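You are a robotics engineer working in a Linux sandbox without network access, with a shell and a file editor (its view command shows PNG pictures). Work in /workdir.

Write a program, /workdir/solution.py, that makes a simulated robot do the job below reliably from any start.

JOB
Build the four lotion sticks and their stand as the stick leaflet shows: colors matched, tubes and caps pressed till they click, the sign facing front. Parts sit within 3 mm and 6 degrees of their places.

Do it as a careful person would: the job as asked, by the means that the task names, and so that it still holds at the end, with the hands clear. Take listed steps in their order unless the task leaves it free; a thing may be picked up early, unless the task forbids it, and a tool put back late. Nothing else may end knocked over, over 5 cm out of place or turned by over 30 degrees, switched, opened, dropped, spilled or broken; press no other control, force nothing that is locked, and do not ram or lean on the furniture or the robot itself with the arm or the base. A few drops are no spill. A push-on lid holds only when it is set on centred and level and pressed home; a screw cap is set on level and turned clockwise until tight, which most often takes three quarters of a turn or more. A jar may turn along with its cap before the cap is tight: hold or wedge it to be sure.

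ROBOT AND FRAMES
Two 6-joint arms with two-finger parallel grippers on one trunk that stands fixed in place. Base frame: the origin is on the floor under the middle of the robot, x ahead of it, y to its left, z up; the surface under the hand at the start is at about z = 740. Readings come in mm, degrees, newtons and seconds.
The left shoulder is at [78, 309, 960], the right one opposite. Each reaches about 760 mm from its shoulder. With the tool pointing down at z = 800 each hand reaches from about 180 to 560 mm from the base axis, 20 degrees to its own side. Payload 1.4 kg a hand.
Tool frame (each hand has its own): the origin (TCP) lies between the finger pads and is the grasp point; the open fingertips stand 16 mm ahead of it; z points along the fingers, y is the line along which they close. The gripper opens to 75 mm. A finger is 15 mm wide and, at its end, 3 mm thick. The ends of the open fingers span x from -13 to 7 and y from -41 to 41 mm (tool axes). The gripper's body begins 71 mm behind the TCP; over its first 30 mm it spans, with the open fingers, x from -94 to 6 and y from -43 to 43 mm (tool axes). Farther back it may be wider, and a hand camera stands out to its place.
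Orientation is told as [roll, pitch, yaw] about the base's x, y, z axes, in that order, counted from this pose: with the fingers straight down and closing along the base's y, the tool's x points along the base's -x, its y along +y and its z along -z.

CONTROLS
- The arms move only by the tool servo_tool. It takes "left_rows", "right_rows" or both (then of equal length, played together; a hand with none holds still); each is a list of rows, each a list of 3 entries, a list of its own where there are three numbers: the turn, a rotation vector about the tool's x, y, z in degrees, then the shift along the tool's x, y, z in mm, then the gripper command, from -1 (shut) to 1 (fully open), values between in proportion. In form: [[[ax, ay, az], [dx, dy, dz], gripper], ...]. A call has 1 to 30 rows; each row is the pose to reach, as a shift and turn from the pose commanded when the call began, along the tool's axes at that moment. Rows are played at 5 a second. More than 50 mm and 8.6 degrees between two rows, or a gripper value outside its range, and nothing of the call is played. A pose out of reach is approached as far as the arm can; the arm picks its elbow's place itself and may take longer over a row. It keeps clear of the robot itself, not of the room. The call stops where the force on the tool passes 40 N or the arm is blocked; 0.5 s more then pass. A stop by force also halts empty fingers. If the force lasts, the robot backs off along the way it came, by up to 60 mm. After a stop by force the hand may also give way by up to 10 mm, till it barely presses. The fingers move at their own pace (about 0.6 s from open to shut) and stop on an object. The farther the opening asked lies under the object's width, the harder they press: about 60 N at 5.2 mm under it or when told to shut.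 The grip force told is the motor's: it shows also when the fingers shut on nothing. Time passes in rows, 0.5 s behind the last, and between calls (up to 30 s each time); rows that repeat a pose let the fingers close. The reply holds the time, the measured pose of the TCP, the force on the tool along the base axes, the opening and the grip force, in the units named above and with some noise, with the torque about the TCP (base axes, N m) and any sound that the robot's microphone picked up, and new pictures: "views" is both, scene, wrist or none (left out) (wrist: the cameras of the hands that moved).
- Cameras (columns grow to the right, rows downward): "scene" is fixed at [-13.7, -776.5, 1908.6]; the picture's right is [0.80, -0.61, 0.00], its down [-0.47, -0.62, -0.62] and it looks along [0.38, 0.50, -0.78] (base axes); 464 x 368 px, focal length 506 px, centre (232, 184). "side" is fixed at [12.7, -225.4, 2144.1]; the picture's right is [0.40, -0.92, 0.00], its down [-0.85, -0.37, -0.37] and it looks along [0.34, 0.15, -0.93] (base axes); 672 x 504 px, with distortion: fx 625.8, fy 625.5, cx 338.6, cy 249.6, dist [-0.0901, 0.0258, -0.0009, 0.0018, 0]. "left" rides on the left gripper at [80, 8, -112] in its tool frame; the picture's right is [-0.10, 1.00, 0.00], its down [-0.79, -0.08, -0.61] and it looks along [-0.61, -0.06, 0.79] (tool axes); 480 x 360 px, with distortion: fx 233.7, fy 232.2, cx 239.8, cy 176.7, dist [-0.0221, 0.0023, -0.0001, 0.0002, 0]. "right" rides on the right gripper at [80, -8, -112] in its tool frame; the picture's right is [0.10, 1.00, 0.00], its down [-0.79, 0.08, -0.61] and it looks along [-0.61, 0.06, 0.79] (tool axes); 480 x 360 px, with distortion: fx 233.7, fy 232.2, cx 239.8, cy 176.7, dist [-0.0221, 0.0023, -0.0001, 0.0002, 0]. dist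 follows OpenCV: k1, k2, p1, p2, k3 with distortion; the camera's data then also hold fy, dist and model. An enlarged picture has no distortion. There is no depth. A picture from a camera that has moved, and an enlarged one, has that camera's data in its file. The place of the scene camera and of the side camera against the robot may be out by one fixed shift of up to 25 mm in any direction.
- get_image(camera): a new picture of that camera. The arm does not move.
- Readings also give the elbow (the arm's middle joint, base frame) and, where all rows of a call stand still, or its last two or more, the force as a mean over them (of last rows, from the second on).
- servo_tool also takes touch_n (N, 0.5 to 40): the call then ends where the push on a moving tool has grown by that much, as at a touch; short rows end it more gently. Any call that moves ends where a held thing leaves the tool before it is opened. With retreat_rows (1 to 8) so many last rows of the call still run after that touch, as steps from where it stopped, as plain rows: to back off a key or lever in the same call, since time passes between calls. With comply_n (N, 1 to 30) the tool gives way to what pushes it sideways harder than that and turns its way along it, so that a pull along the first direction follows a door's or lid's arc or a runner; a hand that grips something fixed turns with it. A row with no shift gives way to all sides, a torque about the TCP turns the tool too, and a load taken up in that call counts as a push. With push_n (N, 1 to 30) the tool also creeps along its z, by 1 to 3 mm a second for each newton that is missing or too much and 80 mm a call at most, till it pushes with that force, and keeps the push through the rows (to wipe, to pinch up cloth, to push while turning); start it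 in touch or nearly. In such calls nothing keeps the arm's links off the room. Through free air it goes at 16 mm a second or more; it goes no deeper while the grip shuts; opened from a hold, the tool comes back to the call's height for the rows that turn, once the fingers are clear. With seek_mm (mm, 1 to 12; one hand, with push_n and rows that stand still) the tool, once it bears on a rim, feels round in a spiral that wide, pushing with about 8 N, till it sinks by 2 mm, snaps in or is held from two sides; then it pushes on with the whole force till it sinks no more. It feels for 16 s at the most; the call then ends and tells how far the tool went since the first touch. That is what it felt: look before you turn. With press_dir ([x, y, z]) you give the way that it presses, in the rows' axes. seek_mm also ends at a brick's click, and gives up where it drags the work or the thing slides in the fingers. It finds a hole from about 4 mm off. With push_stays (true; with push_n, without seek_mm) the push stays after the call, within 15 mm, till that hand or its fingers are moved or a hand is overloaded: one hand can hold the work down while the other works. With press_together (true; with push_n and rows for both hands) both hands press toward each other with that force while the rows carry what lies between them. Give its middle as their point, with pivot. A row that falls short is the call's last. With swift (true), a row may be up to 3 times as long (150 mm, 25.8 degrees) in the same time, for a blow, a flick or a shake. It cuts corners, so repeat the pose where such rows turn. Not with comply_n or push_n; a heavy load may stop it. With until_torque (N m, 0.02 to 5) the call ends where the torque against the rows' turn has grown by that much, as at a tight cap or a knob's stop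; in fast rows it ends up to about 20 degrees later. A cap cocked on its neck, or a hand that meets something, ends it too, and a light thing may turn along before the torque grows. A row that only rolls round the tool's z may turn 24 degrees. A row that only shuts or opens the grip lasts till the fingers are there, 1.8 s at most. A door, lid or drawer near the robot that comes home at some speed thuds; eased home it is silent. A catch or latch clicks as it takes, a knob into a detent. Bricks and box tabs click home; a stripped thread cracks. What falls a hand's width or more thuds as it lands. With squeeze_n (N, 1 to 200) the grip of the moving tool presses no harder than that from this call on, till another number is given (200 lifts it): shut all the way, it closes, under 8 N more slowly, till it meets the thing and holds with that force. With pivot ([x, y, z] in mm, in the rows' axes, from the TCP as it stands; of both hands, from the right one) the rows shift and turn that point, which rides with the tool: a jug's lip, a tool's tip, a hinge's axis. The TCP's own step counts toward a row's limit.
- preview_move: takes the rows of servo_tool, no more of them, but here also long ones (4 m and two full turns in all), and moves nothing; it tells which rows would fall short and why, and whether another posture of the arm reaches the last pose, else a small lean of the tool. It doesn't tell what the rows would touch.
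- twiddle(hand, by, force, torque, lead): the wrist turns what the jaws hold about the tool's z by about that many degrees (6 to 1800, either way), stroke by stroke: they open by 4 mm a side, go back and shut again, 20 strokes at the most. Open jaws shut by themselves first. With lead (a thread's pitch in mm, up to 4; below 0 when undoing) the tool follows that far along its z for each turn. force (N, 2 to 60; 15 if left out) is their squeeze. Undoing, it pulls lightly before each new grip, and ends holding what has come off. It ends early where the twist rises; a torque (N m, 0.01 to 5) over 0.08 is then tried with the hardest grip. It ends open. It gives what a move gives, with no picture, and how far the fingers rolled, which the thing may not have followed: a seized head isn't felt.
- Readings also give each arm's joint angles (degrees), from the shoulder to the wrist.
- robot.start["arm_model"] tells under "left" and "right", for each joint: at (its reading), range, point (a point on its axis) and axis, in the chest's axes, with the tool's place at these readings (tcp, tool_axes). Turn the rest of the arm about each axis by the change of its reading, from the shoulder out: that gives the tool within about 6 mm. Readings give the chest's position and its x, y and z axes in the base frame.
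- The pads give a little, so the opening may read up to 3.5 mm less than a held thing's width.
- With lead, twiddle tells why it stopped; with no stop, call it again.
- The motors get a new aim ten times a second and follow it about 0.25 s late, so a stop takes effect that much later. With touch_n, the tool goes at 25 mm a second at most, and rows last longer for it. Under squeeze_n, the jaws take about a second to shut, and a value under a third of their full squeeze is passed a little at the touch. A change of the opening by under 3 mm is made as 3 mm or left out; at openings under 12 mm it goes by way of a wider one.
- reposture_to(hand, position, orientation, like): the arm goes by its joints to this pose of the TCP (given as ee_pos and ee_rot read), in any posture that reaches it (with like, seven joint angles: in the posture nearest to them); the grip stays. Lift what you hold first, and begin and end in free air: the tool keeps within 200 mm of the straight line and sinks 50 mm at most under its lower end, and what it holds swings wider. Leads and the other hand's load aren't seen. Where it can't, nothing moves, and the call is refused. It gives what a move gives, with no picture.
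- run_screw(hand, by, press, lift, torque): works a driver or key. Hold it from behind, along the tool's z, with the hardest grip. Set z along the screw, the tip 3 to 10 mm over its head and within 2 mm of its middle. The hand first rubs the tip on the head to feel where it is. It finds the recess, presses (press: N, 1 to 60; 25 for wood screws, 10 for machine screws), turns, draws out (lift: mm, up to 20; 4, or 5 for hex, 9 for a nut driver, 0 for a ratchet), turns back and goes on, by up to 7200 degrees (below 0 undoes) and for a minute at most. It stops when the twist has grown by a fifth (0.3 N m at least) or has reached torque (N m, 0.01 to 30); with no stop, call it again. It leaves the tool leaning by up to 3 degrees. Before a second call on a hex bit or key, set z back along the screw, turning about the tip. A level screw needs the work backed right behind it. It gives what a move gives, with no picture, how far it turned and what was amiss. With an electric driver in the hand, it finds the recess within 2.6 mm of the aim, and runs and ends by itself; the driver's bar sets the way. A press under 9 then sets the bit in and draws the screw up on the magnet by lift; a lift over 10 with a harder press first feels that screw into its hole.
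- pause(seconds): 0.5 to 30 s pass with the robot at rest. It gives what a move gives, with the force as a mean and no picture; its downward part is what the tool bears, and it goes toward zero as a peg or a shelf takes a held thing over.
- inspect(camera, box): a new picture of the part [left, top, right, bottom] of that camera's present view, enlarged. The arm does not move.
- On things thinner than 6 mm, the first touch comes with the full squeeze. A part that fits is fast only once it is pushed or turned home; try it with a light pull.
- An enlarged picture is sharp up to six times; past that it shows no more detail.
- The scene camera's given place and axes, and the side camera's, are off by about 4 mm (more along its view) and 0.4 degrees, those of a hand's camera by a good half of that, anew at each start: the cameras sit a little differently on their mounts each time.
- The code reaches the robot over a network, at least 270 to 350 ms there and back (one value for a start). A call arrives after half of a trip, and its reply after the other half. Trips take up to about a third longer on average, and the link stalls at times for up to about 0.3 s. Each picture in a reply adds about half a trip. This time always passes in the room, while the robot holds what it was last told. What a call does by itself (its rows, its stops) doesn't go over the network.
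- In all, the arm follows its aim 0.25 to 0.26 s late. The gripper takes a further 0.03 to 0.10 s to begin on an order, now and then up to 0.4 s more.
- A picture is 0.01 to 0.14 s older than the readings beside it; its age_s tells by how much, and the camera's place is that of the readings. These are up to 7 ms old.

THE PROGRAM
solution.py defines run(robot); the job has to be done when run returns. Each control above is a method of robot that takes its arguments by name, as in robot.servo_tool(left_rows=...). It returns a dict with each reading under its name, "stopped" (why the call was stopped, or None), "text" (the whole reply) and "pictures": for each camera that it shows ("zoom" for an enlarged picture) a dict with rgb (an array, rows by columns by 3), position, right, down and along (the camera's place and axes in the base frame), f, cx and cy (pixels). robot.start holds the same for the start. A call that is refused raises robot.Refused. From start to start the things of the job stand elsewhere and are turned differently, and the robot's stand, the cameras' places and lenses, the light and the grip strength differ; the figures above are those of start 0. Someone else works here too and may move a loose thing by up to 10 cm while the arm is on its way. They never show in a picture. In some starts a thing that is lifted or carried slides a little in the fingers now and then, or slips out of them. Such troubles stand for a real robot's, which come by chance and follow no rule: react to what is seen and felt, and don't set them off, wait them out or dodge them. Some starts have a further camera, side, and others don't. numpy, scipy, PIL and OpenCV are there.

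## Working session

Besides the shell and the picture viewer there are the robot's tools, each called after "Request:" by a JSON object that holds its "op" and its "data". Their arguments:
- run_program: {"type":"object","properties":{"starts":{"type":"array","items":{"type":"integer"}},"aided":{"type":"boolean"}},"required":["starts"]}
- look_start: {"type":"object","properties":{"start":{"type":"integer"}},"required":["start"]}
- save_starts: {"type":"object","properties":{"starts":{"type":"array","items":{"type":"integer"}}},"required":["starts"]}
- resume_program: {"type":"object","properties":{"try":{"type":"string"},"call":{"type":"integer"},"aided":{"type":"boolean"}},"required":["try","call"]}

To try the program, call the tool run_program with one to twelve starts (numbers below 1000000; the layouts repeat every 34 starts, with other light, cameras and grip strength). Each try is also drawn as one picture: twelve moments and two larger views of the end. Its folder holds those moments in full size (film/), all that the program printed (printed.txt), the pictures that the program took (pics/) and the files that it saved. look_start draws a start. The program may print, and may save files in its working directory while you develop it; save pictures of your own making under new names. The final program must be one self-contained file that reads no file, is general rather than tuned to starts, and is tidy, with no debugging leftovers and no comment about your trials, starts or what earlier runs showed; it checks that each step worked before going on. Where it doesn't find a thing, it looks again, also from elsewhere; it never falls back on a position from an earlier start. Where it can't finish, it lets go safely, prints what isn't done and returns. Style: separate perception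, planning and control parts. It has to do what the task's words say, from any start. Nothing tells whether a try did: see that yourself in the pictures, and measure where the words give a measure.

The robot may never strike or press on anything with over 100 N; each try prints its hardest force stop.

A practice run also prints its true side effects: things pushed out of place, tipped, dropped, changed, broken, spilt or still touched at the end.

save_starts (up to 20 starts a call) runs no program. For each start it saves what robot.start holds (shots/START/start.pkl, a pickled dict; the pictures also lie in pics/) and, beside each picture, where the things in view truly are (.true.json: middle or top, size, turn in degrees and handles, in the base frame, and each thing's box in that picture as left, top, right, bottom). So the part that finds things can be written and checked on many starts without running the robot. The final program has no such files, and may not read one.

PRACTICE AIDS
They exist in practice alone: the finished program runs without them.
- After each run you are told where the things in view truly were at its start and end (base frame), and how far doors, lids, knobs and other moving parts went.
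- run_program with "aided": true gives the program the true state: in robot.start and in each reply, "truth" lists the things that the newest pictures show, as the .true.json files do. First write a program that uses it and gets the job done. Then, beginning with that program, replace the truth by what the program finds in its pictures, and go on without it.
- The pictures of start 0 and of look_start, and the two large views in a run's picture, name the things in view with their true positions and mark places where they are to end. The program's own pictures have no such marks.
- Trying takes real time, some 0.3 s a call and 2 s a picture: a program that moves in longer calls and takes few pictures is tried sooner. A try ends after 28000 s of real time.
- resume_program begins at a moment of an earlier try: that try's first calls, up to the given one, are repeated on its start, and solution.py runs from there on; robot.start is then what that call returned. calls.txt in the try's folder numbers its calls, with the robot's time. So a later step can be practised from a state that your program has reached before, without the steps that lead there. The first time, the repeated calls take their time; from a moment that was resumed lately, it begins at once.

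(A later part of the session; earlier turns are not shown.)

```bash
cd /workdir && sed -n '/SAVED survey/,$p' runs/008_start6/dev.txt | cut -c1-260; grep "left tray'," runs/008_start6/dev.txt
```

```text
[51 76s] SAVED survey after call 51
[52 79s]   servo r n=10 last=[-160.   283.8  148.7]  -> [448.4 -68.7 835.4] F [-3.3 -2.1  1.1] w 54.9 0.0 
[53 0s]   fit61 stand:0.94/0.96 orange dial:0.69/0.34 green tube:0.72/1.00 first post:0.82/0.50 | [ 1.6 -1.2 -2.8 -0.1 -0.2  0. ] [-0.5 -0.1  0.9  0.1 -0.  -0. ]
[53 0s] check True [484.6 -67.9 740. ]
[54 82s]   servo r n=6 last=[-4.9  3.7 55.9]  -> [469.8 -68.9 781.1] F [-5.6 -2.9  4.3] w 54.9 0.0 
[55 83s]   servo r n=1 last=[ 1.7 -0.1  1.2]  -> [469.4 -68.3 780.7] F [ 0.8 -0.2  9.4] w 54.9 0.0 
[56 84s]   servo r n=1 last=[ 1.3 -0.8  0.9]  -> [469.4 -68.4 780.8] F [3.1 2.3 8.5] w 54.9 0.1 
[57 85s]   servo r n=1 last=[ 1.2 -0.7  1. ]  -> [469.7 -69.1 780.3] F [-1.4 -0.2  8.6] w 54.9 0.0 
[59 87s]   servo r n=2 last=[0. 0. 0.]  -> [467.4 -70.6 780.2] F [-2.9 -1.2  9.9] w 27.7 60.5 
[60 92s]   servo r n=19 last=[170.   78.1 -47.7]  -> [311.1 -20.2 785. ] F [  8.4 -10.   19. ] w 27.2 60.7 
[61 94s]   servo r n=2 last=[0. 0. 0.]  -> [308.1 -24.2 784.9] F [ 5.5 -9.3 19.7] w 54.3 0.1 
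[62 96s]   servo r n=6 last=[-27.5 -10.6 -62.9]  -> [291.8 -10.3 842.2] F [ 1.3  2.3 -2.2] w 55.2 0.1 
[63 0s]   fit62 stand:0.94/0.96 purple dial:0.95/1.00 orange dial:0.00/0.00 purple tube:0.72/0.82 green tube:0.00/0.00 blue tube:0.30/0.02 first post:0.00/0.00 second post:0.48/0.09 | [ 1.2 -0.9 -4.  -0.2 -0.1 -0. ] [-1.6 -0.2  0.9  0.   0.   0.8]
[63 0s]   fit63 stand:0.94/0.96 purple dial:0.95/1.00 purple tube:0.72/0.82 | [ 1.2 -0.8 -4.  -0.2 -0.1 -0.1] [-1.6 -0.2  0.9  0.   0.   0.8]
[63 0s] stand True [333.  -22.6 740. ] -89.49057495170591
[64 100s]   servo r n=11 last=[ -44.7 -341.5 -138.7]  -> [ 303.9 -351.4 1004.2] F [ 0.6 -0.5 -1.3] w 55.2 0.0 
[64 100s] SAVED stand after call 64
[65 102s]   servo l n=7 last=[-146.5    2.4  178.4]  -> [461.4 348.8 831. ] F [-0.1  0.   0.4] w 30.2 0.1 
[66 0s]   fit64 green dial:0.64/1.00 | [ 4.9  0.7 -1.5  0.  -0.   0. ] [-0.4 -0.1  0.3  0.  -0.1 -0. ]
[66 0s] check True [477.  347.9 745. ]
[67 105s]   servo l n=5 last=[ 6.1 -1.  42.5]  -> [472.4 346.5 786.6] F [-1.  -0.2  1.9] w 30.2 0.0 
[68 106s]   servo l n=1 last=[-1.2  1.5 -0.4]  -> [474.1 346.9 786.2] F [-5.6 -0.9  0.5] w 30.2 0.0 
[69 108s]   servo l n=1 last=[ 0.2  1.  -1.3]  -> [474.1 347.9 786.7] F [-0.5 -0.6 -1.6] w 30.2 0.0 
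[70 110s]   servo l n=2 last=[0. 0. 0.] {'squeeze_n': 20} -> [474.2 348.  787.1] F [ 0.3 -0.  -0. ] w 5.0 22.5 
[70 110s] grasp0 [ 8.2 -0.1 41.4] [   0.7 -164.9    0. ]
[71 112s]   servo l n=5 last=[-18.9  -0.  -56.6]  -> [472.6 347.7 844.5] F [-0.4 -0.6 -1.4] w 5.0 22.7 
[72 0s]   fit65 green dial:0.62/0.84 | [ 0.4  2.1 -1.   0.2 -0.7 -0.1] []
[72 0s] hold True [ 8.1  1.9 40.5] [   0.7 -165.6   -0.3] world [475.3 349.5 803.3] lean 0.8
[73 117s]   servo l n=15 last=[ 132.1 -360.9  -34.8]  -> [318.9   4.6 836.6] F [-0.1  0.1  0.4] w 5.0 22.1 
[74 0s]   fit66 stand:0.98/0.90 purple dial:0.93/1.00 orange dial:0.89/1.00 green tube:0.72/1.00 blue tube:0.70/1.00 purple refill:0.86/1.00 green refill:0.90/1.00 orange refill:0.91/1.00 blue refill:0.92/1.00 purple cap:0.93/1.00 green cap:0.74/0.25 orange ca
[74 0s] full True
[75 0s]   fit67 green dial:0.53/0.83 | [-0.1 -0.   0.1 -0.1  0.2  0. ] []
[75 0s]   fit68 stand:0.98/0.37 | [ 0.1  0.2 -0.5  0.  -0.1 -0. ] [-0.6  0.3  0.9 -0.  -0.  -0. ]
[75 0s] target True miss [-0.2  6.7 22.3] lean 0.8
[76 121s]   servo l n=3 last=[ 2.6 -5.4 16.2]  -> [318.4   5.2 818.2] F [-2.1  2.6  0.3] w 5.0 22.9 
[77 0s]   fit69 stand:0.97/0.89 purple dial:0.95/1.00 orange dial:0.91/1.00 green tube:0.75/1.00 blue tube:0.73/1.00 purple refill:0.86/0.83 green refill:0.91/1.00 orange refill:0.85/1.00 blue refill:0.89/1.00 purple cap:0.94/1.00 orange cap:0.94/0.73 first po
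[77 0s] full True
[78 0s]   fit70 green dial:0.38/0.83 | [-0.1  0.  -0.1  0.   0.1 -0. ] []
[78 0s]   fit71 stand:0.99/0.27 | [ 0.3  0.3 -0.2  0.  -0.1  0. ] [-0.6  0.2  0.8  0.  -0.  -0. ]
[78 0s] target True miss [2.2 2.8 6.6] lean 0.6
[79 124s]   servo l n=1 last=[ 1.6 -2.8  0.2]  -> [318.3   3.7 816.3] F [-2.7  2.5 -0.4] w 5.0 22.8 
[80 125s]   servo l n=1 last=[ 0.7  0.2 -1.2]  -> [317.6   4.6 816.5] F [ 2.2 -2.8 -0.4] w 5.0 22.8 
[81 126s]   servo l n=1 last=[-0.1 -0.5 -0.7]  -> [316.6   3.3 817.7] F [ 2.7 -2.4 -1.3] w 5.0 22.3 
[81 126s] settled miss [-0.7 -0.9  6.5]
[81 126s] SAVED dial_hover after call 81
[82 128s]   servo l n=9 last=[ 6.7  1.1 24.1] {'touch_n': 4} -> [316.1   4.  806.2] F [-0.5 -0.2  2. ] w 5.0 22.5 stopped in row 7 (left hand): the force on the tool changed by as much as was asked; the commanded pose now lies on the row's line, as far along a
[83 0s]   fit72 green dial:0.46/0.68 | [-0.2  0.   0.1  0.1 -0.2 -0. ] []
[83 0s] hold False [ 7.7  2.  40.5] [   0.7 -165.6   -0.2] world [319.2   5.5 765. ] lean 0.2
[84 130s]   servo l n=3 last=[0. 0. 0.] {'push_n': 5, 'press_dir': [0.2522323539273714, 0.0005704549498426251, 0.9676665304811403]} -> [315.7   4.  805.1] F [-1.6  2.1  6.6] w 5.0 22.7 
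[85 0s]   fit73 green dial:0.44/0.67 | [-0.2  0.   0.1  0.1 -0.2 -0. ] []
[85 0s] hold False [ 7.7  2.  40.5] [   0.7 -165.6   -0.2] world [318.8   5.6 764. ] lean 0.1
[86 132s]   servo l n=2 last=[0. 0. 0.] {'squeeze_n': 200} -> [315.    4.1 803.5] F [-1.4  2.3  2.5] w 30.0 0.1 
[87 134s]   servo l n=5 last=[-11.9  -1.8 -43.4]  -> [314.8   4.6 845.5] F [ 0.7  0.  -1.6] w 30.0 0.1 
[88 0s]   fit74 green dial:0.59/0.85 stand:0.96/0.34 | [-1.7  0.2 -1.   0.1 -0.   0. ] [ 0.3 -0.  -0.2 -0.5 -1.8 -0. ]
[88 0s] True green dial on stand [-28.7 -12.   23.8] lean 1.9 yaw 78.7
[88 0s] SAVED dial after call 88
[89 138s]   servo l n=9 last=[-187.7  216.1   63.8]  -> [553.6 156.  828.9] F [-6.8  1.1 -0.2] w 52.1 0.0 
[90 0s]   fit75 green tube:0.77/1.00 | [-0.2  0.2  2.7 -0.2 -0.4 -0. ] [ 0.7 -0.3 -0.8  0.2  0.3 -0.1]
[90 0s] check True [568.9 156.3 744.9]
[91 141s]   servo l n=5 last=[ 5.2  3.  53.4]  -> [564.2 155.7 778.6] F [ 1.4 -0.9  0.8] w 52.1 0.0 
[92 142s]   servo l n=1 last=[-1.6  0.7 -1.3]  -> [564.2 156.8 776.2] F [ 4.7 -1.1 -1. ] w 52.1 0.2 
[93 143s]   servo l n=1 last=[-2.4 -0.5 -3.6]  -> [566.1 155.1 781.4] F [-1.3 -0.8 -1.6] w 52.1 0.1 
[94 144s]   servo l n=1 last=[1.1 1.2 0.9]  -> [566.  156.4 781.4] F [ 4.4 -1.4 -0.5] w 52.1 0.0 
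[95 147s]   servo l n=2 last=[0. 0. 0.] {'squeeze_n': 20} -> [565.7 156.3 781.6] F [-0.1 -0.1 -0.2] w 29.1 16.3 
[95 147s] grasp0 [ 6.6  0.2 36.1] [  -0.2 -164.6    0.4]
[96 149s]   servo l n=6 last=[-18.2  -1.5 -57.2]  -> [567.5 156.5 838.2] F [-0.9 -0.1 -1.7] w 29.1 16.3 
[97 0s]   fit76 green tube:0.70/0.82 | [-1.5  1.7  0.6 -0.2  0.5  0. ] []
[97 0s] hold True [ 5.5  2.  36.7] [  -0.2 -164.1    0.6] world [571.8 158.4 801.4] lean 0.8
[98 153s]   servo l n=11 last=[ 226.2 -178.9 -100.1]  -> [313.5   1.4 869.8] F [ 3.1 -2.7  0.4] w 29.1 16.4 
[99 0s]   fit77 stand:0.99/0.83 purple dial:0.94/1.00 green dial:0.77/0.79 orange dial:0.91/1.00 purple tube:0.89/0.37 blue tube:0.73/1.00 purple refill:0.89/1.00 green refill:0.91/1.00 orange refill:0.90/1.00 blue refill:0.88/1.00 purple cap:0.93/1.00 green c
[99 0s]   fit78 stand:0.99/0.83 purple dial:0.94/1.00 green dial:0.77/0.79 orange dial:0.91/1.00 purple tube:0.89/0.37 blue tube:0.73/1.00 purple refill:0.89/1.00 green refill:0.91/1.00 orange refill:0.91/1.00 blue refill:0.88/1.00 purple cap:0.93/1.00 green c
[99 0s] full True
[100 0s]   fit79 green tube:0.62/0.83 | [ 0.1 -0.   0.1 -0.  -0.1  0. ] []
[100 0s]   fit80 green dial:0.61/0.78 stand:0.98/0.51 | [-0.3  0.3 -0.8  0.  -0.1  0. ] [ 0.1 -0.  -0.4  0.1  0.3  0. ]
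[100 0s] target True miss [-1.6 -3.  42.4] lean 1.0
[101 157s]   servo l n=4 last=[10.   5.3 35.8]  -> [315.4   6.9 830.6] F [0.1 0.9 1.1] w 29.1 16.9 
[102 0s]   fit81 stand:0.98/0.86 purple dial:0.93/1.00 green dial:0.41/0.42 orange dial:0.92/1.00 blue tube:0.71/1.00 purple refill:0.81/1.00 green refill:0.90/1.00 orange refill:0.90/1.00 blue refill:0.92/1.00 purple cap:0.94/1.00 green cap:0.77/0.28 orange c
[102 0s]   fit82 stand:0.98/0.86 purple dial:0.93/1.00 orange dial:0.92/1.00 blue tube:0.71/1.00 purple refill:0.81/1.00 green refill:0.90/1.00 orange refill:0.90/1.00 blue refill:0.92/1.00 purple cap:0.94/1.00 green cap:0.77/0.28 orange cap:0.93/0.87 first po
[102 0s] full True
[103 0s]   fit83 green tube:0.49/0.84 | [-0.  -0.   0.   0.1  0.1 -0. ] []
[103 0s]   fit84 green dial:0.34/0.43 stand:1.00/0.31 | [ 0.1  0.1 -0.2  0.  -0.  -0. ] [ 0.1 -0.   0.1  0.   0.1 -0. ]
[103 0s] target False miss [1.6 2.2 7.4] lean 0.5
[104 161s]   servo l n=1 last=[ 1.4 -2.5  2.3]  -> [313.8   4.6 828.2] F [ 0.  -0.1 -0.2] w 29.1 16.9 
[104 161s] settled miss [ 0.1 -0.4  4.9]
[104 161s] SAVED tube_hover after call 104
[105 163s]   servo l n=9 last=[ 7.4  1.3 24. ] {'touch_n': 4} -> [313.4   5.1 820.5] F [-0.2  0.8 -1.4] w 29.1 16.8 stopped in row 5 (left hand): the force on the tool changed by as much as was asked; the commanded pose now lies on the row's line, as far along
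[106 0s]   fit85 green tube:0.53/0.84 | [-0.1 -0.  -0.1  0.4  0.4 -0.1] []
[106 0s] hold True [ 5.3  1.6 36.6] [  -0.2 -163.8    0.2] world [318.3   5.4 783.8] lean 0.8
[107 165s]   servo l n=5 last=[0. 0. 0.] {'push_n': 5, 'press_dir': [0.2724106758823184, 0.013210003121797159, 0.9620903904950204]} -> [312.5   4.4 816.6] F [-0.8  1.2  4.3] w 29.1 16.6 
[108 0s]   fit86 green tube:0.52/0.84 | [-0.  0.  0. -0.  0.  0.] []
[108 0s] hold True [ 5.3  1.6 36.6] [  -0.2 -163.8    0.2] world [317.5   4.6 779.9] lean 0.8
[109 168s]   servo l n=5 last=[0. 0. 0.] {'push_n': 10, 'press_dir': [0.2723223478784559, 0.013330145372124081, 0.9621137386350553]} -> [312.5   4.3 816.1] F [-0.   0.  11.9] w 29.1 16.4 
[110 0s]   fit87 green tube:0.52/0.84 | [-0.  0.  0.  0.  0. -0.] []
[110 0s] hold True [ 5.3  1.5 36.6] [  -0.2 -163.8    0.1] world [317.5   4.5 779.4] lean 0.8
[111 171s]   servo l n=5 last=[0. 0. 0.] {'push_n': 15, 'press_dir': [0.2723338660838944, 0.01334276719917546, 0.9621103034201786]} -> [312.9   4.3 814.4] F [-0.9  1.  14.8] w 29.1 16.8  heard: snap
[112 0s]   fit88 green tube:0.49/0.84 | [-0.2 -0.1 -0.1 -0.2  0.4  0.1] []
[112 0s] hold False [ 5.3  1.5 36.6] [  -0.2 -163.8    0.1] world [317.9   4.5 777.7] lean 0.8
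[113 173s]   servo l n=5 last=[0. 0. 0.] {'push_n': 20, 'press_dir': [0.27395820648470887, 0.013513635418380587, 0.9616466517164508]} -> [313.5   4.1 812.6] F [-2.   1.8 19.5] w 29.1 16.8 
[114 0s]   fit89 green tube:0.50/0.82 | [-0.4 -0.1 -1.4 -0.4  0.7  0.1] []
[114 0s] hold False [ 5.3  1.5 36.6] [  -0.2 -163.8    0.1] world [318.6   4.2 775.9] lean 0.8
[115 176s]   servo l n=5 last=[0. 0. 0.] {'push_n': 28, 'press_dir': [0.2753392205233565, 0.013769594121702965, 0.9612485172520759]} -> [315.2   3.5 801. ] F [-1.8  2.  19.7] w 29.1 15.9 
[116 0s]   fit90 green tube:0.21/0.69 | [ 0.7 -0.2 -0.6 -0.4  2.7  0.1] []
[116 0s] hold False [ 5.3  1.5 36.6] [  -0.2 -163.8    0.1] world [320.5   3.7 764.4] lean 0.5
[117 178s]   servo l n=2 last=[0. 0. 0.] {'squeeze_n': 200} -> [314.1   4.6 794.9] F [0.  0.1 6.3] w 45.1 0.1 
[118 180s]   servo l n=5 last=[-13.3  -2.1 -43.2]  -> [313.2   5.5 835.9] F [ 0.8 -0.9 -1.7] w 45.1 0.1 
[119 0s]   fit91 green tube:0.20/0.74 stand:0.96/0.39 green dial:0.03/0.23 | [ 0.8  0.6 -1.1  0.2 -0.1  0.1] [ 0.1  0.5  2.4 -0.1 -0.1  0. ]
[119 0s]   fit92 green tube:0.17/0.86 stand:0.96/0.39 | [ 0.7  0.7 -1.1  0.2 -0.1  0.1] [ 0.2  0.5  2.4 -0.2 -0.2  0. ]
[119 0s] False green tube on stand [-26.8 -10.4  24.3] lean 0.5 yaw 79.1
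[120 184s]   servo l n=11 last=[  39.9  334.7 -199.5]  -> [ 300.5  350.1 1003.7] F [2.2 0.3 0.7] w 45.1 0.0 
[120 184s] SAVED tube after call 120
[51 76s] [('left tray', array([567., 251., 740.])), ('right tray', array([ 555., -418.,  740.])), ('sign', False)]
```

```bash
cd /workdir && ls && wc -l src/*.py dev/*.py tools/* && ls runs runs/008_start6 | head -60
```

```text
__pycache__
dev
pics
runs
shots
solution.py
src
start0
tools
   88 src/10_geometry.py
   66 src/15_kinematics.py
  258 src/20_shapes.py
  173 src/30_vision.py
   71 src/32_search.py
  257 src/35_world.py
   97 src/40_planning.py
   89 src/50_control.py
   94 src/55_looking.py
   57 dev/base0.py
   24 dev/e1.py
   31 dev/e2.py
   31 dev/e3.py
   12 dev/e4.py
    4 dev/e5.py
   33 dev/e6.py
   68 dev/hooks.py
   41 dev/x.py
   73 tools/lib.py
    2 tools/mk.sh
   14 tools/mont.py
 1583 total
runs:
002_start4
003_start4
004_start38
004_start4
005_start4
006_start1
006_start2
006_start5
006_start6
007_start6
008_start6

runs/008_start6:
calls.txt
dev.txt
dial.state
dial_hover.state
film
film.png
fit
pics
printed.txt
solution.py
stand.state
survey.state
tube.state
tube_hover.state
```

```bash
cd /workdir && cat src/10_geometry.py src/15_kinematics.py src/20_shapes.py
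```

```text
import functools
import itertools
from collections import namedtuple

import cv2
import numpy as np
from scipy.linalg import block_diag
from scipy.spatial import ConvexHull
from scipy.spatial.transform import Rotation

# ======================================================================================
# Geometry: poses are 4 x 4 matrices, lengths are in mm, angles in degrees
# ======================================================================================

X, Y, Z = np.eye(3)


def shift(*offset):
    pose = np.eye(4)
    pose[:3, 3] = offset[0] if len(offset) == 1 else offset
    return pose


def turn(vector):
    """The rotation by a rotation vector."""
    pose = np.eye(4)
    pose[:3, :3] = cv2.Rodrigues(np.radians(np.asarray(vector, float)))[0]
    return pose


def turn_of(pose):
    skew = np.array([pose[2, 1] - pose[1, 2], pose[0, 2] - pose[2, 0], pose[1, 0] - pose[0, 1]])
    angle = np.arctan2(length(skew), np.trace(pose[:3, :3]) - 1)
    if angle > 3:
        return Rotation.from_matrix(pose[:3, :3]).as_rotvec(degrees=True)
    return skew * np.degrees(angle) / (length(skew) + 1e-15)


def inverse(pose):
    result = np.eye(4)
    result[:3, :3] = pose[:3, :3].T
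    result[:3, 3] = -pose[:3, :3].T @ pose[:3, 3]
    return result


def apply(pose, points):
    return np.asarray(points, float) @ pose[:3, :3].T + pose[:3, 3]


def nudge(pose, step, pivot=None):
    """The pose shifted by step[:3] and turned by step[3:] about its origin (outer axes)."""
    pivot = pose[:3, 3] if pivot is None else pivot
    return shift(pivot + step[:3]) @ turn(step[3:]) @ shift(-pivot) @ pose


def difference(goal, pose):
    """The step that nudges pose to goal."""
    return np.r_[goal[:3, 3] - pose[:3, 3], turn_of(goal @ inverse(pose))]


def cross(a, b):
    return a[..., [1, 2, 0]] * b[..., [2, 0, 1]] - a[..., [2, 0, 1]] * b[..., [1, 2, 0]]


def unit(vectors):
    return vectors / (np.linalg.norm(vectors, axis=-1, keepdims=True) + 1e-12)


def length(vector):
    return float(np.linalg.norm(vector))


def wrap(angle):
    return (angle + 180.0) % 360.0 - 180.0


def bearing(vector):
    return float(np.degrees(np.arctan2(vector[1], vector[0])))


def lean(pose):
    """The angle between a pose's z axis and the vertical."""
    return float(np.degrees(np.arccos(np.clip(pose[2, 2], -1, 1))))


def standing(x, y, z, yaw=0.0):
    return shift(x, y, z) @ turn(Z * yaw)



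# ======================================================================================
# Kinematics
# ======================================================================================

DOWN = np.diag([-1.0, 1.0, -1.0, 1.0])
JOINTS = [0, 1, 3, 4, 5, 6]


def tool_pose(position, heading, tilt=0.0, roll=0.0):
    """Fingers down, then tilted forward towards the heading, then rolled about themselves."""
    return shift(position) @ turn(Z * heading) @ turn(-Y * tilt) @ turn(Z * roll) @ DOWN


class Chain:
    """The joints of one arm."""

    def __init__(self, model, chest):
        self.rest = np.array(model["at"], float)[JOINTS]
        self.limits = np.array(model["range"], float)[JOINTS]
        self.points = apply(chest, np.array(model["point"], float)[JOINTS])
        self.axes = unit(np.array(model["axis"], float)[JOINTS] @ chest[:3, :3].T)
        tool = shift(model["tcp"])
        tool[:3, :3] = Rotation.from_matrix(np.array(model["tool_axes"]).T).as_matrix()
        self.tool = chest @ tool
        self.foot = self.points[0]

    def forward(self, angles):
        """The tool's pose, and the axis and a point of each joint."""
        pose, axes, points = np.eye(4), np.zeros((6, 3)), np.zeros((6, 3))
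        for k, (axis, point) in enumerate(zip(self.axes, self.points)):
            axes[k], points[k] = pose[:3, :3] @ axis, pose[:3, :3] @ point + pose[:3, 3]
            joint = turn(axis * (angles[k] - self.rest[k]))
            joint[:3, 3] = point - joint[:3, :3] @ point
            pose = pose @ joint
        return pose @ self.tool, axes, points

    def jacobian(self, angles, at):
        """How a point that rides with the tool shifts and turns for a degree of each joint."""
        _, axes, points = self.forward(angles)
        return np.vstack([np.radians(cross(axes, at - points)).T, axes.T])

    def refine(self, goal, angles, offsets=0.0):
        """The readings near `angles` that reach a pose when the joints are off by `offsets`, or None."""
        angles, scale = np.array(angles, float), np.array([1, 1, 1, 3, 3, 3])
        for _ in range(18):
            pose, axes, points = self.forward(angles + offsets)
            error = difference(goal, pose) * scale
            if length(error) < 0.02:
                return angles
            slopes = np.vstack([np.radians(cross(axes, pose[:3, 3] - points)).T, 3 * axes.T])
            step = np.linalg.solve(slopes.T @ slopes + 0.01 * np.eye(6), slopes.T @ error)
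            angles = np.clip(angles + step * min(1, 35 / abs(step).max()), *self.limits.T)
        return None

    def solve(self, goal, offsets=0.0):
        """The readings that reach a pose, or None."""
        angles = np.array([-bearing(goal[:3, 3] - self.foot), 30, 85, 50, 90, 0])
        rest = inverse(self.forward(angles)[0]) @ goal
        angles[5] = np.clip(-bearing((rest[0, 0] + rest[1, 1], rest[1, 0] - rest[0, 1])), *self.limits[5])
        return self.refine(goal, angles, offsets)

    def slack(self, angles):
        """How far the joints are from their ends and the elbow from being stretched."""
        return min((angles - self.limits[:, 0]).min(), (self.limits[:, 1] - angles).min(), (angles[2] - 18) / 2)

# ======================================================================================
# Perception 1: what the things look like
# ======================================================================================

TABLE_Z = 740.0
TRAY_Z = 745.0
COLOURS = ("purple", "green", "orange", "blue")

# Typical RGB of each material, lit from above and in shade, and how much its gloss varies its colour.
MATERIALS = {
    "purple": ((140, 106, 195), (40, 35, 57), 0.35),
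    "green": ((84, 150, 84), (30, 50, 33), 0.35),
    "orange": ((225, 135, 62), (64, 41, 21), 0.35),
    "blue": ((72, 132, 205), (24, 41, 59), 0.35),
    "pale purple": ((190, 176, 218), (77, 74, 92), 0.2),
    "pale green": ((180, 218, 162), (79, 98, 69), 0.2),
    "pale orange": ((221, 192, 136), (94, 80, 54), 0.2),
    "pale blue": ((161, 199, 219), (73, 95, 106), 0.2),
    "wood": ((175, 140, 90), (53, 48, 30), 0.25),
    "paper": ((205, 210, 195), (65, 69, 61), 0.2),
    "grey": ((170, 180, 178), (65, 71, 68), 0.2),
    "tray": ((157, 176, 178), (83, 92, 93), 0.2),
    "mat": ((115, 146, 130), (62, 80, 71), 0.2),
}
MATERIAL = {name: index for index, name in enumerate(MATERIALS)}
HOLE = len(MATERIALS)
ANYTHING = HOLE + 1

# Points on visible edges: `across` leads from the `inner` material to the `outer` one, and
# `fade` is +1 where the outer side is the darker one, -1 where it is the lighter one.
Contour = namedtuple("Contour", "points along across inner outer fade")


def pick(contour, which):
    return Contour(*(field[which] for field in contour))


class Shape:
    """A rigid model: edges between faces, round walls, and convex solids that hide things."""

    SPACING = 2.0

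    def __init__(self):
        self.edges = []
        self.walls = []
        self.hulls = []
        self.skin = np.zeros((0, 3))

    def solid(self, points):
        points = np.array(points, float)
        hull = ConvexHull(points)
        self.hulls.append(hull.equations[np.unique(hull.equations.round(3), axis=0, return_index=True)[1]])
        skin = np.vstack([points, self.skin] + [np.linspace(a, b, int(length(a - b) / 6) + 2)
                                                for face in hull.simplices
                                                for a, b in itertools.combinations(points[face], 2)])
        self.skin = skin[np.unique(np.round(skin / 5), axis=0, return_index=True)[1]]
        self.middle = (skin.min(0) + skin.max(0)) / 2
        self.radius = np.linalg.norm(skin - self.middle, axis=1).max()
        return self

    def block(self, low, high):
        return self.solid(list(itertools.product(*zip(low, high))))

    def edge(self, points, along, normals, materials, across=None, convex=True, faint=False):
        first, second = (np.broadcast_to(n, points.shape) for n in normals)
        if across is None:
            across = unit(second - first) * (1 if convex else -1)
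        fields = [points, along, across, first, second,
                  [MATERIAL.get(m, m) for m in materials] + [convex + 2 * faint]]
        self.edges.append(np.hstack([np.broadcast_to(f, points.shape) for f in fields]))

    def line(self, start, end, normals, materials, across=None, margin=1.0):
        start, end = np.array(start, float), np.array(end, float)
        along = unit(end - start)
        count = max(2, int(length(end - start) / self.SPACING))
        points = np.linspace(start + margin * along, end - margin * along, count)
        self.edge(points, along, normals, materials, across)

    def ring(self, radius):
        angles = np.linspace(0, 2 * np.pi, max(12, int(2 * np.pi * radius / 1.5)), endpoint=False)
        outward = np.stack([np.cos(angles), np.sin(angles), 0 * angles], 1)
        return outward, np.cross(Z, outward)

    def patch(self, middle, half_a, half_b, materials):
        """A flat rectangle of one material in another, facing along half_a x half_b."""
        middle, half_a, half_b = (np.array(v, float) for v in (middle, half_a, half_b))
        normal = unit(np.cross(half_a, half_b))
        for out, side in ((half_a, half_b), (-half_a, half_b), (half_b, half_a), (-half_b, half_a)):
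            self.line(middle + out - side, middle + out + side, (normal, normal), materials, unit(out))

    def box(self, low, high, material):
        bounds = np.array([low, high], float)
        for a, b in itertools.combinations(range(3), 2):
            for i, j in itertools.product((0, 1), repeat=2):
                start, end = bounds.copy()
                start[a] = end[a] = bounds[i, a]
                start[b] = end[b] = bounds[j, b]
                normals = (np.eye(3)[a] * (2 * i - 1), np.eye(3)[b] * (2 * j - 1))
                self.line(start, end, normals, (material, material))
        return self.block(low, high)

    def lathe(self, profile, faint=()):
        """A turned part from (radius, height, material from there on), bottom to top.

        Rims at the heights `faint` show only where they are part of the outline.
        """
        corners = np.array([point[:2] for point in profile], float)
        steps = unit(np.diff(corners, axis=0))
        normals = np.stack([steps[:, 1], -steps[:, 0]], 1)
        for k in range(1, len(profile) - 1):
            outward, along = self.ring(corners[k, 0])
            faces = [outward * n[0] + Z * n[1] for n in normals[k - 1:k + 1]]
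            across = unit(outward * (steps[k - 1, 0] + steps[k, 0]) + Z * (steps[k - 1, 1] + steps[k, 1]))
            self.edge(outward * corners[k, 0] + Z * corners[k, 1], along, faces,
                      (profile[k - 1][2], profile[k][2]), across, steps[k] @ normals[k - 1] < 1e-6,
                      corners[k, 1] in faint)
        for (r0, z0, material), (r1, z1, _) in zip(profile, profile[1:]):
            if r0 == r1 and z1 > z0:
                self.walls.append((r0, z0, z1, MATERIAL[material]))
                outward = self.ring(4.0)[0]
                self.solid(np.vstack([outward * r0 + Z * z0, outward * r0 + Z * z1]))
        return self

    def contour(self, eye, up):
        """The edges seen from `eye`; `eye` and the direction `up` are in the shape's axes."""
        if len(self.edges) > 1:
            self.edges = [np.vstack(self.edges)]
        points, along, across, first, second, kind = np.split(self.edges[0], 6, axis=1)
        sight = unit(eye - points)
        sees_first, sees_second = (sight * first).sum(1) > 0.03, (sight * second).sum(1) > 0.03
        both = sees_first & sees_second & (kind[:, 2] < 2)
        outline = (sees_first ^ sees_second) & (kind[:, 2] % 2 > 0)
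        fade = np.where(both, np.maximum(first @ up, 0) - np.maximum(second @ up, 0), 0)
        alike = kind[:, 0] == kind[:, 1]
        parts = [pick(Contour(points, along, np.where(both[:, None], across, unit(first + second)),
                              np.where(sees_first, kind[:, 0], kind[:, 1]).astype(int),
                              np.where(both, kind[:, 1], ANYTHING).astype(int),
                              np.where(alike, np.sign(fade), 0)),
                      outline | (both & (~alike | (abs(fade) > 0.5))))]
        distance = length(eye[:2])
        for radius, low, high, material in self.walls:
            if distance > radius + 1:
                heights = np.linspace(low + 0.7, high - 0.7, max(2, int((high - low) / 1.5)))[:, None]
                ones = np.ones(len(heights), int)
                for side in (-1, 1):
                    angle = np.arctan2(eye[1], eye[0]) + side * np.arccos(radius / distance)
                    outward = np.outer(ones, [np.cos(angle), np.sin(angle), 0])
                    parts.append(Contour(outward * radius + Z * heights, np.outer(ones, Z), outward,
                                         ones * material, ones * ANYTHING, ones * 0.0))
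        contour = Contour(*map(np.concatenate, zip(*parts)))
        return pick(contour, ~self.hides(contour.points, eye, -0.2))

    def hides(self, points, eye, margin):
        """Which points this shape, grown by the margin, hides from the eye."""
        hidden = np.zeros(len(points), bool)
        sight = unit(eye - points)
        near = np.flatnonzero(np.linalg.norm(cross(self.middle - points, sight), axis=1)
                              < self.radius + 2 * abs(margin))
        for planes in self.hulls if len(near) else ():
            height = points[near] @ planes[:, :3].T + planes[:, 3] - margin
            rate = sight[near] @ planes[:, :3].T
            reach = -height / np.where(abs(rate) < 1e-9, 1e-9, rate)
            enter = np.where(rate <= -1e-9, reach, -np.inf).max(1)
            leave = np.where(rate > -1e-9, reach, np.inf).min(1)
            hidden[near] |= (enter < leave) & (leave > max(0.0, 4 * margin))
        return hidden

    def gap(self, points):
        """About the distance of each point from the shape, below 0 inside it."""
        return np.min([(points @ p[:, :3].T + p[:, 3]).max(1) for p in self.hulls], axis=0)


# The stand's axes: x along the row of wells from purple to blue, y to the back, z from its foot.
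STAND_TOP = 30.0
WELL_DEPTH = 8.0
SOCKET_DEPTH = 20.0
WELLS = {colour: np.array([58.0 * k - 87.0, -12.0]) for k, colour in enumerate(COLOURS)}
SOCKETS = (np.array([-100.0, 35.0]), np.array([100.0, 35.0]))


def stand_shape(top=STAND_TOP, well=15.8, socket=8.5, strip=0.3, label=27.2):
    shape = Shape().box((-130, -55, 0), (130, 55, top), "wood")
    outward, along = shape.ring(well)
    for colour, (x, y) in WELLS.items():
        shape.edge(outward * well + (x, y, top), along, (Z, Z), ("wood", ANYTHING), -outward)
        for side in (-1, 1):
            end = np.array([x + side * label, -42, top + strip])
            shape.line(end - 8.5 * Y, end + 8.5 * Y, (Z, Z), (colour, ANYTHING), side * X)
    for x, y in SOCKETS:
        shape.patch((x, y, top), X * socket, Y * socket, (HOLE, "wood"))
    return shape


def tray_shape(a=145.0, b=137.0, h=9.0):
    shape = Shape().block((-a, -b, 0), (a, b, TRAY_Z - TABLE_Z))
    for out, side in ((X * a, Y * b), (-X * a, Y * b), (Y * b, X * a), (-Y * b, X * a)):
        shape.line(out - side + Z * h, out + side + Z * h, (Z, Z), ("tray", "mat"), unit(out), 15)
        shape.block(out - side, out + side - 7 * unit(out) + Z * h)
    return shape


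def dial_shape(c, r=15.0, h=16.0, rb=11.5, hb=23.0, ch=0.9, rs=2.7, hs=51.0, top=55.0):
    return Shape().lathe([(0, 0, c), (r, 0, c), (r, h, c), (rb, h, c), (rb, hb - ch, c), (rb - ch, hb, c),
                          (rs, hb, c), (rs, hs, c), (1.0, top, c), (0, top, c)], [top])


def tube_shape(c, r=15.2, z1=9.5, z2=31.5, hn=42.0, rn=13.5, ri=12.55, h=52.0):
    return Shape().lathe([(0, 0, HOLE), (ri, 0, c), (r, 0, c), (r, z1, "paper"), (r, z2, c), (r, hn, c),
                          (rn, hn, c), (rn, h, c), (ri, h, HOLE), (0, h, HOLE)], [hn])


def refill_shape(c, r=11.6, z1=10.3, h=57.3):
    c = "pale " + c
    return Shape().lathe([(0, 0, "grey"), (r, 0, "grey"), (r, z1, c), (r, h, c), (0, h, c)])


def cap_shape(c, r=16.0, ch=1.4, ri=14.0, h=30.0):
    return Shape().lathe([(0, 0, HOLE), (ri, 0, c), (r, 0, c), (r, h - ch, c), (r - ch, h, c), (0, h, c)])


def post_shape(a=8.0, h=150.0, slot=2.6, floor=95.0, back=0.0):
    """The slot opens towards +x."""
    shape = Shape().box((-a, -a, 0), (a, a, h), "wood")
    shape.patch((a, 0, (h + floor) / 2), Y * slot, Z * (h - floor) / 2, (HOLE, "wood"))
    shape.patch(((a + back) / 2, 0, h), X * (a - back) / 2, Y * slot, (HOLE, "wood"))
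    return shape


def sign_shape(a=99.0, t=2.0, h=60.0, strip=10.0):
    """The text faces -y."""
    shape = Shape().block((-a, -t, 0), (a, t, h))
    shape.line((-a, -t, strip), (a, -t, strip), (-Y, -Y), ("wood", "paper"), Z)
    shape.line((-a, -t, h), (a, -t, h), (-Y, Z), ("paper", "wood"))
    shape.line((-a, t, h), (a, t, h), (Y, Z), ("wood", "wood"))
    for side in (-1, 1):
        shape.line((-a, side * t, 0), (a, side * t, 0), (side * Y, -Z), ("wood", "wood"))
        shape.line((side * a, t, 0), (side * a, t, h), (Y, side * X), ("wood", "wood"))
        for low, high, face in ((0, strip, "wood"), (strip, h, "paper")):
            shape.line((side * a, -t, low), (side * a, -t, high), (-Y, side * X), (face, "wood"))
    return shape


# Sections of a finger: place along the tool's z, extent along x, thickness.
FINGER = ((16, -6, 5, 3), (0, -14, 6, 5), (-15, -28, 6, 8.5), (-30, -48, 6, 14), (-48, -88, 6, 22), (-66, -88, 6, 26))


@functools.lru_cache(None)
def hand_shape(opening):
    shape = Shape().block((-90, -48, -100), (-4, 48, -58)).block((-80, -35, -230), (-10, 35, -100))
    for side in (-1, 1):
        for sections in zip(FINGER, FINGER[1:]):
            shape.solid([(x, side * (opening / 2 + y), z) for z, back, front, thick in sections
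                         for x in (back, front) for y in (0, thick)])
    return shape


CAMERA_ARM = Shape().block((-15, -20, -135), (97, 20, -98))
```

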